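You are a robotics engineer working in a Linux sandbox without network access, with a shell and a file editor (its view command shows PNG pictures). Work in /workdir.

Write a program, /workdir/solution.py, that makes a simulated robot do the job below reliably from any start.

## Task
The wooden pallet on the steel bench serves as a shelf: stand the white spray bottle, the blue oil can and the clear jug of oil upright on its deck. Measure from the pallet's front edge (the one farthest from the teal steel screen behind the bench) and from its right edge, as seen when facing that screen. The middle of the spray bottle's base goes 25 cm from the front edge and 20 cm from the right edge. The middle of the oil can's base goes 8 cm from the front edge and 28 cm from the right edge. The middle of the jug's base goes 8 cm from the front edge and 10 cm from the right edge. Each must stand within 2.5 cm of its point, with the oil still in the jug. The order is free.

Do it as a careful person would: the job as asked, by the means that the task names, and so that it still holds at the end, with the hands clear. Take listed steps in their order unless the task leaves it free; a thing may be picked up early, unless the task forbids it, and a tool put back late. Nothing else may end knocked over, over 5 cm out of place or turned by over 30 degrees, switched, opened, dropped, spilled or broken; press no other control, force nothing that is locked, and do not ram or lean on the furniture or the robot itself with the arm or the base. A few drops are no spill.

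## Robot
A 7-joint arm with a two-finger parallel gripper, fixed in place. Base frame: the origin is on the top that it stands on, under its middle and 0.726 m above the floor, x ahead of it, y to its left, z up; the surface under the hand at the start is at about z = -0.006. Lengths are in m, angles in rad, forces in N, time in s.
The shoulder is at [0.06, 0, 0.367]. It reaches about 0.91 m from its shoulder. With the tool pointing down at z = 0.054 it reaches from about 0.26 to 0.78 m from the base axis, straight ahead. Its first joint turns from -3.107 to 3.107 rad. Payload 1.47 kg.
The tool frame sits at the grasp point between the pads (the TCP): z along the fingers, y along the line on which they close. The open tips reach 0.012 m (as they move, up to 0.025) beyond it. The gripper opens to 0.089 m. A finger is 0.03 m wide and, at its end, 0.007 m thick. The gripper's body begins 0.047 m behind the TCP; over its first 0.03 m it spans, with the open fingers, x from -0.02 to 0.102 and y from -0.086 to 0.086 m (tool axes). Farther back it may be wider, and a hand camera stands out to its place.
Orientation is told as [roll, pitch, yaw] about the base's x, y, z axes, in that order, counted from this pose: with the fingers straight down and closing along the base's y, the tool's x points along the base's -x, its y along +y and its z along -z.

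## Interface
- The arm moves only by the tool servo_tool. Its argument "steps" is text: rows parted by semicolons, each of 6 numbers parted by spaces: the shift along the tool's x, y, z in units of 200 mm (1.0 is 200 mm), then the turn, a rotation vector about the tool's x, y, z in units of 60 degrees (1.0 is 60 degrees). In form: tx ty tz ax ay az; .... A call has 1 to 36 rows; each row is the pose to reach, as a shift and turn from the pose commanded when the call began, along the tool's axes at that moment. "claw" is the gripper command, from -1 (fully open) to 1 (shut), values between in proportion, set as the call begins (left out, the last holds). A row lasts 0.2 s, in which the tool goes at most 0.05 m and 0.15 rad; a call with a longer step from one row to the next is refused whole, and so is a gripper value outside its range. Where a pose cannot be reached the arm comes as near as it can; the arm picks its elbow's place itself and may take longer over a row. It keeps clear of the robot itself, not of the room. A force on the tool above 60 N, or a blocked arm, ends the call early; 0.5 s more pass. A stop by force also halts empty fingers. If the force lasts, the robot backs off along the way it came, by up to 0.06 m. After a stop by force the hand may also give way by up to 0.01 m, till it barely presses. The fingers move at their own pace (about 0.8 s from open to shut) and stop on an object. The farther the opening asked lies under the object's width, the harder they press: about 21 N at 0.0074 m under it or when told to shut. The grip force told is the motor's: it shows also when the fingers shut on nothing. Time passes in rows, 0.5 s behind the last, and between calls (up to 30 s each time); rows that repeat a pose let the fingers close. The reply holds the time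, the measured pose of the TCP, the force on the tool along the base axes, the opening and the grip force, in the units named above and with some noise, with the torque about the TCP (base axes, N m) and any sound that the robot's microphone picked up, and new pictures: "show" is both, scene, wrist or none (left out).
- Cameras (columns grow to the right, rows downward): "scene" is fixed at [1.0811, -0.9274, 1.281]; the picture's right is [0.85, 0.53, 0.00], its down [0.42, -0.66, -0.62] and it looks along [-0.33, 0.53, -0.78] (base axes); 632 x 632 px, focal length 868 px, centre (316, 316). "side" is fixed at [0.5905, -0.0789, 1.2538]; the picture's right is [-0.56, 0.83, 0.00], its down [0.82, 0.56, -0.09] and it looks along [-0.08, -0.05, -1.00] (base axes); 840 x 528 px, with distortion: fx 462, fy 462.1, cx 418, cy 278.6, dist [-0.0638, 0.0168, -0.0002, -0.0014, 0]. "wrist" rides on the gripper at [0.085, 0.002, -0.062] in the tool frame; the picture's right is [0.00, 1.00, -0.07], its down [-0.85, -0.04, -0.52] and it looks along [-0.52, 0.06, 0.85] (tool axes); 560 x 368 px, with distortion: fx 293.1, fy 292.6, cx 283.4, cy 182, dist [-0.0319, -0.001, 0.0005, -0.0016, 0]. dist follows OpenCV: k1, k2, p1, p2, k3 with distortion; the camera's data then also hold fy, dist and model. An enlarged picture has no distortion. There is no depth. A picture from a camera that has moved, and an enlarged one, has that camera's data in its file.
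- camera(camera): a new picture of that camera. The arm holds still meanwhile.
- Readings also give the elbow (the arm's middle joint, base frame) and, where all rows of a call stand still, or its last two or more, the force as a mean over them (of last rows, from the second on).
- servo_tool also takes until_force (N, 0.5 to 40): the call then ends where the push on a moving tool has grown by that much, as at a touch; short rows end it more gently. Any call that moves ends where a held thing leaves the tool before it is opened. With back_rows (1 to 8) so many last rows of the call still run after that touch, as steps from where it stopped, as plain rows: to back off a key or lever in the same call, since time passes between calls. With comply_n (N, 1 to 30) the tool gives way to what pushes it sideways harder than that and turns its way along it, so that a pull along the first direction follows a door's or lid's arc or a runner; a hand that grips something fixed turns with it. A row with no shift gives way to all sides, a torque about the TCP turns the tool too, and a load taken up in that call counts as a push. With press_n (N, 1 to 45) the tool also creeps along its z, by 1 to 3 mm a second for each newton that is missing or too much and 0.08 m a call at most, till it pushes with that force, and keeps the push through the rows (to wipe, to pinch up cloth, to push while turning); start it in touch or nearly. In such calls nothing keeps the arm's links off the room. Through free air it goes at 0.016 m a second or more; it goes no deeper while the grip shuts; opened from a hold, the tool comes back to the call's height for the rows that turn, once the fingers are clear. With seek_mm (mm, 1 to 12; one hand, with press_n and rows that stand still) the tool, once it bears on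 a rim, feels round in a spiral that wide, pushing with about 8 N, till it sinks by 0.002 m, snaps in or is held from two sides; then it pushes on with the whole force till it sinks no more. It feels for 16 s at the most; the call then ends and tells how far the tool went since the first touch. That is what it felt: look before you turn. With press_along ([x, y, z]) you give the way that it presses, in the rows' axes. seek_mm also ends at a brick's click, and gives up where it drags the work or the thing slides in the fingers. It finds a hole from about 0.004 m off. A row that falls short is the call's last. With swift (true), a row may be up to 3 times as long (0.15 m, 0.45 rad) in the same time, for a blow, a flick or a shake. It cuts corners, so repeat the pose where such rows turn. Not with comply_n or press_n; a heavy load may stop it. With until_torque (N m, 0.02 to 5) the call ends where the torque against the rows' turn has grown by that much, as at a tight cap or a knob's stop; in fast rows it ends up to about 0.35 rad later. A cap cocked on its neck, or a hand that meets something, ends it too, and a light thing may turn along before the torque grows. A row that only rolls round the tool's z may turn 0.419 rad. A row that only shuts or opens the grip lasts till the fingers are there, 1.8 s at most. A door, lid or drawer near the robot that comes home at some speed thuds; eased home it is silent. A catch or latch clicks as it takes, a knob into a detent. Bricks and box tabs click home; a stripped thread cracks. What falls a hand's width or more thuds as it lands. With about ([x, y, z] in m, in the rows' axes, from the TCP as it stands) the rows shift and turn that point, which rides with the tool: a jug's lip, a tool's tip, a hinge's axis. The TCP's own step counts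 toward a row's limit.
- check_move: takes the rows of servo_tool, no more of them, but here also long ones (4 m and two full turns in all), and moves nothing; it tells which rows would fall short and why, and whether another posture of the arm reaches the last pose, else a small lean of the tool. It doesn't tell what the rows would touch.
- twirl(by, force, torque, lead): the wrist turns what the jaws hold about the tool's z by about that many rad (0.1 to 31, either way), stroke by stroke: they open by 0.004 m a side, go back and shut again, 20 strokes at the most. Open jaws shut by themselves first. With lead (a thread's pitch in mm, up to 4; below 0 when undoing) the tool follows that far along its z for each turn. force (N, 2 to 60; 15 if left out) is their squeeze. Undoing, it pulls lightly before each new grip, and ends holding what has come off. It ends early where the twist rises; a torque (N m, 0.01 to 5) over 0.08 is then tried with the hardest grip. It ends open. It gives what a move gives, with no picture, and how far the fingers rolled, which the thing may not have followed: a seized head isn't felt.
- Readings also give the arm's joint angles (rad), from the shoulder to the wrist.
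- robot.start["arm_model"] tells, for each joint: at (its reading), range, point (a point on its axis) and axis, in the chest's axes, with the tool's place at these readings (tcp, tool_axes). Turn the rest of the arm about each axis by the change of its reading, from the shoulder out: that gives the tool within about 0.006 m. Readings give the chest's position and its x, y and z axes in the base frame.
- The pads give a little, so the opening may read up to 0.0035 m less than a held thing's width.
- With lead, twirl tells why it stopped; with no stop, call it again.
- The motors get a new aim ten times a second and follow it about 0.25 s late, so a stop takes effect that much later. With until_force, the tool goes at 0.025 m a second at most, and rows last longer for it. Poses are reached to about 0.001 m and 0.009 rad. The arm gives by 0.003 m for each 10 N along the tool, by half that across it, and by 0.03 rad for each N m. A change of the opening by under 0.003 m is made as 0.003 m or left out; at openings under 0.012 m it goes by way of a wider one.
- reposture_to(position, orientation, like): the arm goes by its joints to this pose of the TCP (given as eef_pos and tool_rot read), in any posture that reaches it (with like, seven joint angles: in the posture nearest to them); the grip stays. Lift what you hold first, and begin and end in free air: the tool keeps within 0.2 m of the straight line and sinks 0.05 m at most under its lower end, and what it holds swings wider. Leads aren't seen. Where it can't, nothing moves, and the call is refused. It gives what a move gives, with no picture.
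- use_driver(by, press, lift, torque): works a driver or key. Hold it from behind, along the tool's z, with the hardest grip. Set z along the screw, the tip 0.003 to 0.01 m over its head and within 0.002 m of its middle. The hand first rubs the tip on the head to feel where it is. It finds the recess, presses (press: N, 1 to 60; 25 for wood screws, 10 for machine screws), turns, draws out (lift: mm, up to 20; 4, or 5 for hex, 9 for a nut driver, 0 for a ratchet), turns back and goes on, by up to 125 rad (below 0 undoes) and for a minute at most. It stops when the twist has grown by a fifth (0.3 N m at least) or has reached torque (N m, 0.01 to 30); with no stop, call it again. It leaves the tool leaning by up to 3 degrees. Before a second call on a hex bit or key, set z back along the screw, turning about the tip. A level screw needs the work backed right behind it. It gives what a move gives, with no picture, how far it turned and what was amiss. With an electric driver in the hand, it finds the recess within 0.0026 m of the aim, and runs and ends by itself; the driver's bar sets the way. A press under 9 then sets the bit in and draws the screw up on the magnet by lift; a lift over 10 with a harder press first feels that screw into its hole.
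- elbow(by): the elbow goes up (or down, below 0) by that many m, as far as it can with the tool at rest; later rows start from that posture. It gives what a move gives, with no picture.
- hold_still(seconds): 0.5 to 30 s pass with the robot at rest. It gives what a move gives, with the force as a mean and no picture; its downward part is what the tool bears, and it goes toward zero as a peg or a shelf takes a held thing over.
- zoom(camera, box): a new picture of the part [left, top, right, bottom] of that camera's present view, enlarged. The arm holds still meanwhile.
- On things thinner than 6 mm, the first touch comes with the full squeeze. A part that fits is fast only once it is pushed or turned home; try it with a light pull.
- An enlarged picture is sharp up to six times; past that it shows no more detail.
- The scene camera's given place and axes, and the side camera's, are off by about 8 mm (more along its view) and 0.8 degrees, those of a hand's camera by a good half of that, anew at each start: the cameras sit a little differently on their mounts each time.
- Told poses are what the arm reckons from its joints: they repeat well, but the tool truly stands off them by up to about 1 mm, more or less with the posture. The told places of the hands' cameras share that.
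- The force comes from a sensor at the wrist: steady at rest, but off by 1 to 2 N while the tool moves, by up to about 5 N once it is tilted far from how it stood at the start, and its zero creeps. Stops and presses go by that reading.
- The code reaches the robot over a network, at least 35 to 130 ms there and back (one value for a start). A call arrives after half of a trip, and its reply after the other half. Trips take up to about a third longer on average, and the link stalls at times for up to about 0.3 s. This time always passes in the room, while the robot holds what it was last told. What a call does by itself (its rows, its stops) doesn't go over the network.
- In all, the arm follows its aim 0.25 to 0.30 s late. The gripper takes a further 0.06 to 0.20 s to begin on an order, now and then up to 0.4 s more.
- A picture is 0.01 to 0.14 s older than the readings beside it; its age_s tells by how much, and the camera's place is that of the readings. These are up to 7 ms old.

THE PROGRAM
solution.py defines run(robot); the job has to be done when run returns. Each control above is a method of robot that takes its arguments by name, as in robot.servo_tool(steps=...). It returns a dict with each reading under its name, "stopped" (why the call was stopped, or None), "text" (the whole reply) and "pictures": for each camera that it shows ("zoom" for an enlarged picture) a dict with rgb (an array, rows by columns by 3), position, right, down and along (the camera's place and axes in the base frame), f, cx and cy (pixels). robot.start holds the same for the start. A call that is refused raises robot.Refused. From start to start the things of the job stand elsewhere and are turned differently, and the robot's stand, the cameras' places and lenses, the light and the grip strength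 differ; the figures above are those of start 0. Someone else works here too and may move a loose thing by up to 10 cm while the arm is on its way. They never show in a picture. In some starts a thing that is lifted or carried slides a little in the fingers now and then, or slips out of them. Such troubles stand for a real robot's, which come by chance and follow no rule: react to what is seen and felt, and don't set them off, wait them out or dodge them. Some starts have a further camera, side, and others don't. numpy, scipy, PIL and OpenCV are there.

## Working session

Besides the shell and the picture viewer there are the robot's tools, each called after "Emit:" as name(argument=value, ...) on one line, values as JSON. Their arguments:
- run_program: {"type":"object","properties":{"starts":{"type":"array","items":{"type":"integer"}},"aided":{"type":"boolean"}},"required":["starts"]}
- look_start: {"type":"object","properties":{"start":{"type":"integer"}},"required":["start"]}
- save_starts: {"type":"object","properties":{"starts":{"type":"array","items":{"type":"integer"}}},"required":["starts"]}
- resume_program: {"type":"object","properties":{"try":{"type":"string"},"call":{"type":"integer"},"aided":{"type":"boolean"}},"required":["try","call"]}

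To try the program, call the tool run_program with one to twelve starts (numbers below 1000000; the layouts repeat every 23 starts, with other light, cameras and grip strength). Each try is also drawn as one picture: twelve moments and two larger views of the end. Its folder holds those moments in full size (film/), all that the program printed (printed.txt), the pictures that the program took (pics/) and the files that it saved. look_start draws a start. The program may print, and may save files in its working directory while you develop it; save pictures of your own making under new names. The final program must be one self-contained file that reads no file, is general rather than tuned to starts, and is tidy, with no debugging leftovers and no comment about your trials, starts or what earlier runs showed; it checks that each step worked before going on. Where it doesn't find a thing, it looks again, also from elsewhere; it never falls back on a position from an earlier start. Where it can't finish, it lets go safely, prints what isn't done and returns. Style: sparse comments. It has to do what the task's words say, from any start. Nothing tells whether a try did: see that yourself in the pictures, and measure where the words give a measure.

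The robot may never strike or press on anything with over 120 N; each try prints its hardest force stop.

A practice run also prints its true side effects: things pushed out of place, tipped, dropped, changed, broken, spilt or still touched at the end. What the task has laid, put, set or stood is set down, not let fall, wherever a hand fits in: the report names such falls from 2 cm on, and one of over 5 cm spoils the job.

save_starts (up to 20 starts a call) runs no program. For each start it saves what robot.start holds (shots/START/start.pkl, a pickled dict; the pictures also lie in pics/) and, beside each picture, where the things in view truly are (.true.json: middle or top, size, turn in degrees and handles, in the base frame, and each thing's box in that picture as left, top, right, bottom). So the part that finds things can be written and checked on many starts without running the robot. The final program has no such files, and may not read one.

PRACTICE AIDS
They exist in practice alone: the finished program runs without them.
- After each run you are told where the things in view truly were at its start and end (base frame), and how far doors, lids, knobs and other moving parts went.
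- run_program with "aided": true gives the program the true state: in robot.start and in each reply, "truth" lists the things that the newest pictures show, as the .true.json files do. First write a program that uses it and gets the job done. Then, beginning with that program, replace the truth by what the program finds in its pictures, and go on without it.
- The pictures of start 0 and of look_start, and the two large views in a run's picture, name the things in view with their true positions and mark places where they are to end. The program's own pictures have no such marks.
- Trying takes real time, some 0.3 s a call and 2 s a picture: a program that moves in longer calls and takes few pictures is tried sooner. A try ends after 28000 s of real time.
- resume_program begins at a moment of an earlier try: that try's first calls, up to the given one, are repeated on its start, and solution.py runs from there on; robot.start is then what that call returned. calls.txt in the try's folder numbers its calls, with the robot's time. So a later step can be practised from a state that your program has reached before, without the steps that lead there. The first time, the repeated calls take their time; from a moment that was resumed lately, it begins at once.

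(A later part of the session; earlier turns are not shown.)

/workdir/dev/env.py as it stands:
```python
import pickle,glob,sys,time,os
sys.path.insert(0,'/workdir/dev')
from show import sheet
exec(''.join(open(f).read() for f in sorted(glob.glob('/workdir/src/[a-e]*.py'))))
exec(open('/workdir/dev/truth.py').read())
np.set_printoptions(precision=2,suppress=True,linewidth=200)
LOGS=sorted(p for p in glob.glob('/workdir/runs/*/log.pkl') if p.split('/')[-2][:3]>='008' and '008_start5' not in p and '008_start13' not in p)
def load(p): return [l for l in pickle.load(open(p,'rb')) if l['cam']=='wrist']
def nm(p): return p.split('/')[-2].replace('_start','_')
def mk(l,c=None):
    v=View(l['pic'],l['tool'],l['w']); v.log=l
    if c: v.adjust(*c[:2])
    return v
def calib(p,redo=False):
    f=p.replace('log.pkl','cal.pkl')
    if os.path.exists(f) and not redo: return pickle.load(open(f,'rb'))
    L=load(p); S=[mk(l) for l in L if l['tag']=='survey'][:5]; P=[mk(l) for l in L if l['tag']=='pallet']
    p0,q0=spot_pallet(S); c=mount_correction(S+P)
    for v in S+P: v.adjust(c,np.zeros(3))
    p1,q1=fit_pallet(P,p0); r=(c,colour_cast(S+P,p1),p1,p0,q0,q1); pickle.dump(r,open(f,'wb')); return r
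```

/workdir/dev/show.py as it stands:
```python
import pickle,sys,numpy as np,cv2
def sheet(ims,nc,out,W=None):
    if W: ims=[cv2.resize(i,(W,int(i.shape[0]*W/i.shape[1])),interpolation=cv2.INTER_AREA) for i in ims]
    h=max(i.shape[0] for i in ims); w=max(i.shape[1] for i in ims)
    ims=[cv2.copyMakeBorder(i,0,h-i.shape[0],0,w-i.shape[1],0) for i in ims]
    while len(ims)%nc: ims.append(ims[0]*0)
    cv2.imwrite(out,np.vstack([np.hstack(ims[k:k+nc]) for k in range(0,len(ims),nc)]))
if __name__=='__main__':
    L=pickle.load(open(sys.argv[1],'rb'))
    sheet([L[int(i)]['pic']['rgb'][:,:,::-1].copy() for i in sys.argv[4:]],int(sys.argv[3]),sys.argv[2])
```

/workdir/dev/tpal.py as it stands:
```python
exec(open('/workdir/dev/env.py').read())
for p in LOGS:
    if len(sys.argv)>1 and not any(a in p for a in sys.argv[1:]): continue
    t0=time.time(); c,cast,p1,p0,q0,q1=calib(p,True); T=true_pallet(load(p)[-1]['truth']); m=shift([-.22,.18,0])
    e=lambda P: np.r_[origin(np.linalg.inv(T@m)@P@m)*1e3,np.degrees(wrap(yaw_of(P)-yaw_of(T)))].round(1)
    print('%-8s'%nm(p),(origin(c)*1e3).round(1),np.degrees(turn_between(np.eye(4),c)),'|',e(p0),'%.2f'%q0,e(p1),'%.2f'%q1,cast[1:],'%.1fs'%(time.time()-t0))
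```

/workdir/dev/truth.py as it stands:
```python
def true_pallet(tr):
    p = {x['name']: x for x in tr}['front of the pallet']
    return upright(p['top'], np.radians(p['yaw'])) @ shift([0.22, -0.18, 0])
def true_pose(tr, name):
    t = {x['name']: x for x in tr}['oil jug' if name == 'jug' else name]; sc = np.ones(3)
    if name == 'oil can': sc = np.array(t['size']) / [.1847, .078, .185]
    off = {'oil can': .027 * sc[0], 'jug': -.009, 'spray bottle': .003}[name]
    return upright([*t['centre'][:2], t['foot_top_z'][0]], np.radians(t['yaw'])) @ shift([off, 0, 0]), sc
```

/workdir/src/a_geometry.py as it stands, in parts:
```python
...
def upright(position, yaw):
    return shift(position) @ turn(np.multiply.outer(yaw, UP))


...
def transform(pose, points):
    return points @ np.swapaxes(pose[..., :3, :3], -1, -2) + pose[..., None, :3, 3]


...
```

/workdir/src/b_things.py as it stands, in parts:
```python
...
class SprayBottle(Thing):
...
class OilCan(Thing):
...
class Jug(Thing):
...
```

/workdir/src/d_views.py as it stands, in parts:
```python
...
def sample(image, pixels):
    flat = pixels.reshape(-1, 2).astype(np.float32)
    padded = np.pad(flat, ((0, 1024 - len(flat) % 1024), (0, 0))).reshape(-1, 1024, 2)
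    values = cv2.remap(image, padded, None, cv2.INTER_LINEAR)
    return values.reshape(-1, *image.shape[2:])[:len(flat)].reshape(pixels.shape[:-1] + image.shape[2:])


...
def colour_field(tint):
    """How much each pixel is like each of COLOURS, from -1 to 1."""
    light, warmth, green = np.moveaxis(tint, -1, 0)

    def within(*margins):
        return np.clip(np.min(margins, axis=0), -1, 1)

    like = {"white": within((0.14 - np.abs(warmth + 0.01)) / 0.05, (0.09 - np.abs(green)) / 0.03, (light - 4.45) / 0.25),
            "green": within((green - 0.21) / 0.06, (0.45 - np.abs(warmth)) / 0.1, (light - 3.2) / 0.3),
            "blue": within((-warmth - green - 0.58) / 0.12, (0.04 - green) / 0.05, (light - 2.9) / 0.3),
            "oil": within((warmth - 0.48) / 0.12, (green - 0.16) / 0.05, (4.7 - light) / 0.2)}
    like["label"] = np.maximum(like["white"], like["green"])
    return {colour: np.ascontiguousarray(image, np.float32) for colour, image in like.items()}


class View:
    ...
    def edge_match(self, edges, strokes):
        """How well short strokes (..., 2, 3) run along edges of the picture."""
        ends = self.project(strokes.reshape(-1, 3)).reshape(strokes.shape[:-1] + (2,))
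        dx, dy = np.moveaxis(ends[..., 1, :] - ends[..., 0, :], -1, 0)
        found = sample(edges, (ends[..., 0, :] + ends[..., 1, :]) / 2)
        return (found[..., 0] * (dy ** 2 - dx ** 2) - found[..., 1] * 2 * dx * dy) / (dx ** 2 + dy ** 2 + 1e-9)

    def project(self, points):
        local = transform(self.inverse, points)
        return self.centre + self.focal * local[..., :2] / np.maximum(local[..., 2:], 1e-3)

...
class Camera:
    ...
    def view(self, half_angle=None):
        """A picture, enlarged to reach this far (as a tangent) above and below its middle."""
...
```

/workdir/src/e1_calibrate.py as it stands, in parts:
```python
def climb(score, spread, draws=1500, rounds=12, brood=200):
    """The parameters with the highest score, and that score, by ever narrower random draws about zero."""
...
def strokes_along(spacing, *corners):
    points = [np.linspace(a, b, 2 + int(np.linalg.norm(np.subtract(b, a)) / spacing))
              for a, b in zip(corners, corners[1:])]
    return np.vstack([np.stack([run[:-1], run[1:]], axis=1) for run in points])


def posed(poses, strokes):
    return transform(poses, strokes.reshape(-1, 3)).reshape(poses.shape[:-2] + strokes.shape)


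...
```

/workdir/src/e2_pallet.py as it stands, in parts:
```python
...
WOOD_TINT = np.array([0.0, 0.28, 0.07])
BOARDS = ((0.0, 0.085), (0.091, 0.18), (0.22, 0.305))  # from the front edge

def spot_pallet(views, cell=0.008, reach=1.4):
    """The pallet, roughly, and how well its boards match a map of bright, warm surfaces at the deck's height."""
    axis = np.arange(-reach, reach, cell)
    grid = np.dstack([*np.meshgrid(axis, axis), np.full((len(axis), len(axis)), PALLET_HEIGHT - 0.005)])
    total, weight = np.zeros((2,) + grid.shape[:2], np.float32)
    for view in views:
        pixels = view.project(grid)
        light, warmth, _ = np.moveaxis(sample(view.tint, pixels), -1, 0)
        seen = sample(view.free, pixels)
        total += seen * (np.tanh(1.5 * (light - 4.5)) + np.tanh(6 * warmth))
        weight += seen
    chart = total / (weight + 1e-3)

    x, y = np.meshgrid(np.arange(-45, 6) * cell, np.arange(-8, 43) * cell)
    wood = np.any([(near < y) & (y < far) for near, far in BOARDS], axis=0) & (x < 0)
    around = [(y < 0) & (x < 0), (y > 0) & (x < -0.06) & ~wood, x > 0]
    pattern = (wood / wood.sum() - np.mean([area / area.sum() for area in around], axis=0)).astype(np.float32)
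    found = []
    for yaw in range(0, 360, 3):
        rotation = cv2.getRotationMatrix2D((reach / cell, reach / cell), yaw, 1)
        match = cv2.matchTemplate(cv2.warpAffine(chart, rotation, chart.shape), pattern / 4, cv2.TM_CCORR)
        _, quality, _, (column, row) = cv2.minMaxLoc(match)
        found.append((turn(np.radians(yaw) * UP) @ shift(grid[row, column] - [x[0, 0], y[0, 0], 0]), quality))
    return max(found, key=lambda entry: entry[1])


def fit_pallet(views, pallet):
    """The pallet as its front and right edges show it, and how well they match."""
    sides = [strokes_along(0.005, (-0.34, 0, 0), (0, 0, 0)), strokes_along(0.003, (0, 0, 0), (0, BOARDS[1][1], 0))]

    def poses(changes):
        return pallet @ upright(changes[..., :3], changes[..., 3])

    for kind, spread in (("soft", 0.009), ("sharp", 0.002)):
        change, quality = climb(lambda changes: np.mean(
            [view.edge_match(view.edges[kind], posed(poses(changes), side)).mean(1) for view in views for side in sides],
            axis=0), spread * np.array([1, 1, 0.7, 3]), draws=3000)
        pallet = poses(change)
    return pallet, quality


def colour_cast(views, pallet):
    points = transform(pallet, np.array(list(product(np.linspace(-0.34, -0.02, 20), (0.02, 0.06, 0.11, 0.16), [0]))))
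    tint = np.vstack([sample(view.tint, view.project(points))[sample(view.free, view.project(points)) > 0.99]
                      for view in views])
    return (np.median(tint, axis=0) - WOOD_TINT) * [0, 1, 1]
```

View /workdir/v/a.jpg

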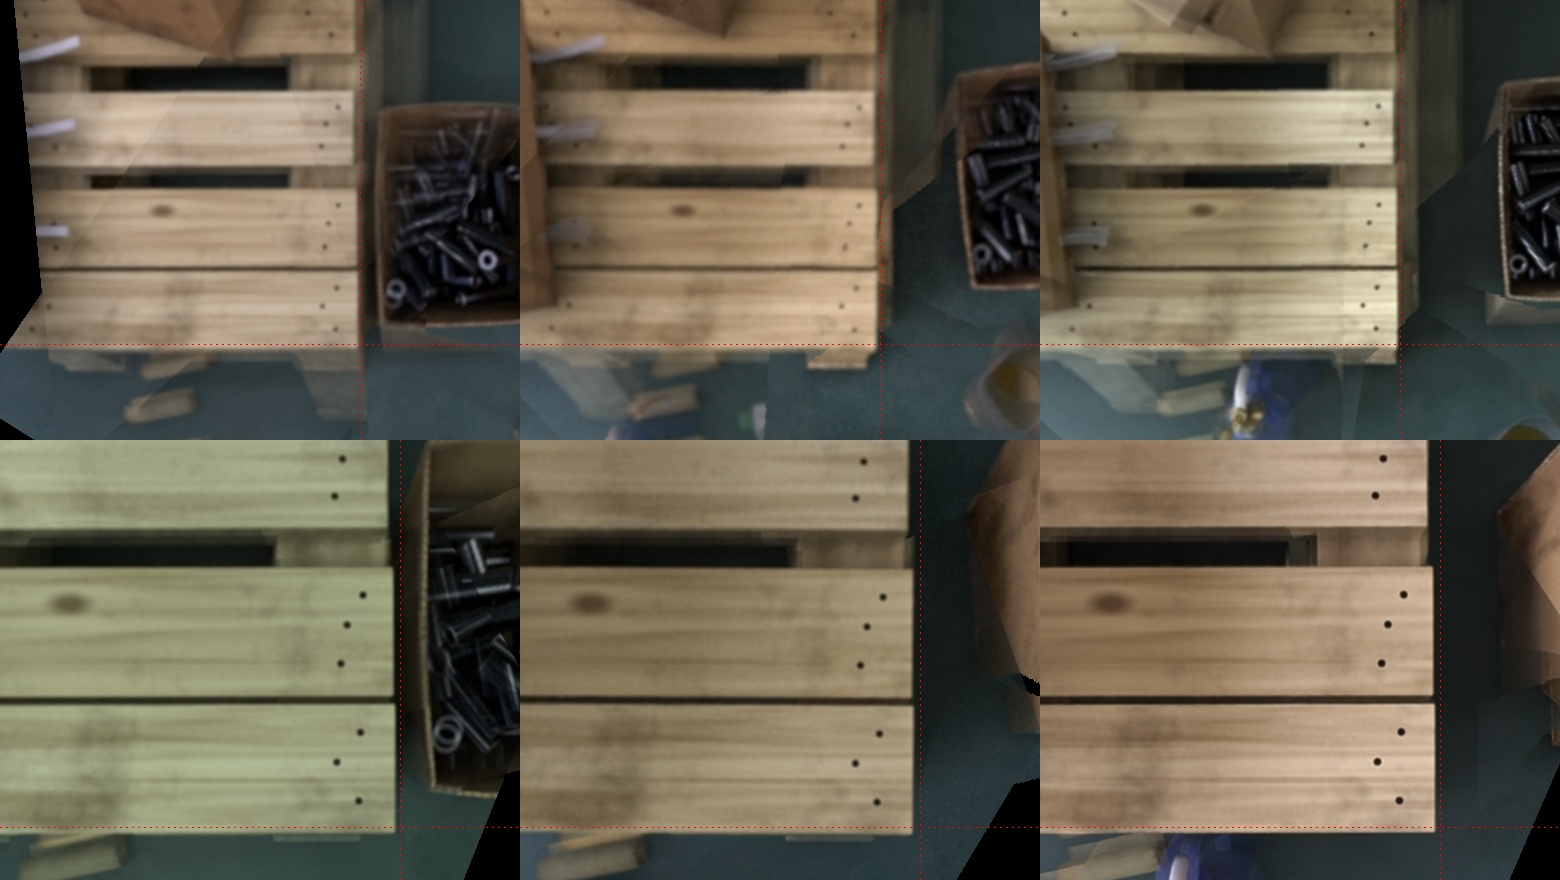

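```bash
cd /workdir && python3 - <<'E'
p='src/d_views.py'; s=open(p).read()
s=s.replace('''    like["label"] =''','''    like["wood"] = (np.tanh(2 * (light - 4.5)) + np.tanh(6 * warmth)) / 2
    like["label"] =''')
open(p,'w').write(s)
p='src/e2_pallet.py'; s=open(p).read()
s=s.replace("((0.0, 0.085), (0.091, 0.18), (0.22, 0.305))","((0.0, 0.097), (0.102, 0.199), (0.229, 0.321))")
s=s.replace('''        light, warmth, _ = np.moveaxis(sample(view.tint, pixels), -1, 0)
''','').replace('''(np.tanh(1.5 * (light - 4.5)) + np.tanh(6 * warmth))''','''sample(view.colours["wood"], pixels)''').replace('pattern / 4','pattern / 2').replace('np.arange(-8, 43)','np.arange(-8, 45)')
old=s[s.index("def fit_pallet"):s.index("def colour_cast")]
new='''def fit_pallet(views, pallet):
    """The pallet as its front and right edges show it, and how well the worse of them matches."""
    sides = [(strokes_along(0.007, (-0.34, 0, 0), (0, 0, 0)), np.array([0, -0.008, 0])),
             (strokes_along(0.004, (0, 0, 0), (0, BOARDS[1][1], 0)), np.array([0.008, 0, 0]))]

    def matches(poses, kind):
        def wood(view, points):
            return sample(view.colours["wood"], view.project(transform(poses, points)))

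        return np.mean([[view.edge_match(view.edges[kind], posed(poses, edge))
                         + (wood(view, edge[:, 0] - outward) - wood(view, edge[:, 0] + outward)) / 2
                         for edge, outward in sides] for view in views], axis=(0, 3))

    def changed(changes):
        return pallet @ upright(changes[..., :3], changes[..., 3])

    for kind, spread in (("soft", (0.03, 0.012, 0.005, 0.025)), ("sharp", (0.002, 0.002, 0.002, 0.006))):
        pallet = changed(climb(lambda changes: matches(changed(changes), kind).sum(0), spread, draws=4000)[0])
    return pallet, matches(pallet[None], "sharp").min()


'''
s=s.replace(old,new)
open(p,'w').write(s)
p='dev/truth.py'; s=open(p).read()
s=s.replace('[0.22, -0.18, 0]','[0.215, -0.1845, 0]'); open(p,'w').write(s)
E
OMP_NUM_THREADS=1 python3 dev/tpal.py | cut -d'|' -f2
```

```text
Traceback (most recent call last):
  File "/workdir/dev/tpal.py", line 4, in <module>
    t0=time.time(); c,cast,p1,p0,q0,q1=calib(p,True); T=true_pallet(load(p)[-1]['truth']); m=shift([-.22,.18,0])
                                       ~~~~~^^^^^^^^
  File "<string>", line 20, in calib
  File "<string>", line 775, in fit_pallet
  File "<string>", line 660, in climb
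  File "<string>", line 775, in <lambda>
  File "<string>", line 767, in matches
ValueError: setting an array element with a sequence. The requested array has an inhomogeneous shape after 3 dimensions. The detected shape was (3, 2, 4001) + inhomogeneous part.
```

```bash
cd /workdir && python3 - <<'E'
p='src/e2_pallet.py'; s=open(p).read()
old=s[s.index("    def matches(poses, kind):"):s.index("    def changed(changes):")]
new='''    def match(view, poses, kind, edge, outward):
        inside, outside = (sample(view.colours["wood"], view.project(transform(poses, edge[:, 0] + way * outward)))
                           for way in (-1, 1))
        return (view.edge_match(view.edges[kind], posed(poses, edge)) + (inside - outside) / 2).mean(1)

    def matches(poses, kind):
        return np.mean([[match(view, poses, kind, *side) for side in sides] for view in views], axis=0)

'''
s=s.replace(old,new); open(p,'w').write(s)
E
OMP_NUM_THREADS=1 python3 dev/tpal.py | cut -d'|' -f2
cat > dev/overlay.py <<'E'
def draw(v,t,pose,scale,K=3,R=None,cols=None,gamma=.7):
    u=v.project(transform(pose,t.coarse_skin*scale)); lo,hi=u.min(0)-8,u.max(0)+8; m=(lo+hi)/2; R=R or max(hi-lo)/2; S=int(K) if K>20 else int(2*R*K); K=S/2/R
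    M=np.array([[K,0,S/2-K*m[0]],[0,K,S/2-K*m[1]]])
    im=cv2.warpAffine((255*(v.rgb[:,:,::-1]/255)**gamma).astype(np.uint8),M,(S,S),flags=cv2.INTER_CUBIC)
    if cols is not None:
        for a,b in v.project(posed(pose,cols*scale).reshape(-1,3)).reshape(-1,2,2): cv2.circle(im,tuple((16*((a+b)/2*K+M[:,2])).astype(int)),14,(0,0,255),-1,cv2.LINE_AA,4)
        return im
    for c,P in t.parts:
        h=cv2.convexHull((16*(v.project(transform(pose,P*scale))*K+M[:,2])).astype(np.int32)); cv2.polylines(im,[h],True,(0,0,255),1,cv2.LINE_AA,4)
    return im
E
cat > dev/t2.py <<'E'
exec(open('/workdir/dev/env.py').read()); exec(open('/workdir/dev/overlay.py').read())
ims=[]
p=LOGS[9]; L=load(p); c=calib(p)
for t in (SprayBottle(),OilCan(),Jug()):
    A=[l for l in L if l['tag']==t.name]
    for l in A[:3]: ims.append(draw(mk(l,c),t,*true_pose(l['truth'],t.name),K=560))
sheet(ims,3,'v/a.jpg')
E
python3 dev/t2.py
```

```text
 [10.5 -7.5  3.   0. ] 0.48 [-0.6  0.8 -0.5  0.1] 1.45 [-0.    0.01] 2.4s
 [ 3.  -4.5  1.   0. ] 0.53 [-0.5 -0.3 -1.8  0.4] 1.45 [ 0.04 -0.03] 2.3s
 [-6.7 -2.5  5.   1. ] 0.58 [-0.7  0.7 -0.  -0.3] 1.74 [ 0.01 -0.04] 2.2s
 [ 2.  -3.5  4.   0. ] 0.58 [ 0.1  0.3 -0.8 -0.4] 1.61 [-0.02  0.01] 2.4s
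 [46.9  0.8  0.  -1. ] 0.53 [ 0.6 -0.9 -1.4  0.2] 1.53 [-0.04  0.06] 2.2s
 [ 25.6 -11.9  -2.   -1. ] 0.56 [ 0.3 -0.3 -1.6 -0.2] 1.49 [ 0.09 -0.02] 2.4s
 [13.   4.3 -1.   1. ] 0.61 [-0.4 -0.7 -0.3  0.8] 1.54 [-0.11  0.01] 2.4s
 [ 2.4 -7.9  0.   2. ] 0.51 [ 0.1 -2.4 -2.6  0.1] 1.43 [-0.12 -0.01] 2.3s
 [26.  -0.8  2.  -1. ] 0.51 [ 0.6 -0.5 -1.5  0.2] 1.95 [ 0.05 -0.02] 2.2s
 [7.4 3.3 3.  0. ] 0.55 [-0.9 -1.2 -0.9  0.7] 1.57 [-0.01 -0.06] 2.2s
 [18.  12.5  4.   0. ] 0.59 [-0.1  1.9  0.6 -0.4] 1.81 [-0.04 -0.06] 2.0s
 [12.8  0.5  4.   0. ] 0.60 [-0.4 -0.8 -1.2 -0.3] 1.87 [-0.05  0.  ] 2.1s
 [11.  -4.5  1.   0. ] 0.56 [ 0.2 -1.5 -2.6  0.4] 1.57 [-0.05  0.05] 2.1s
```

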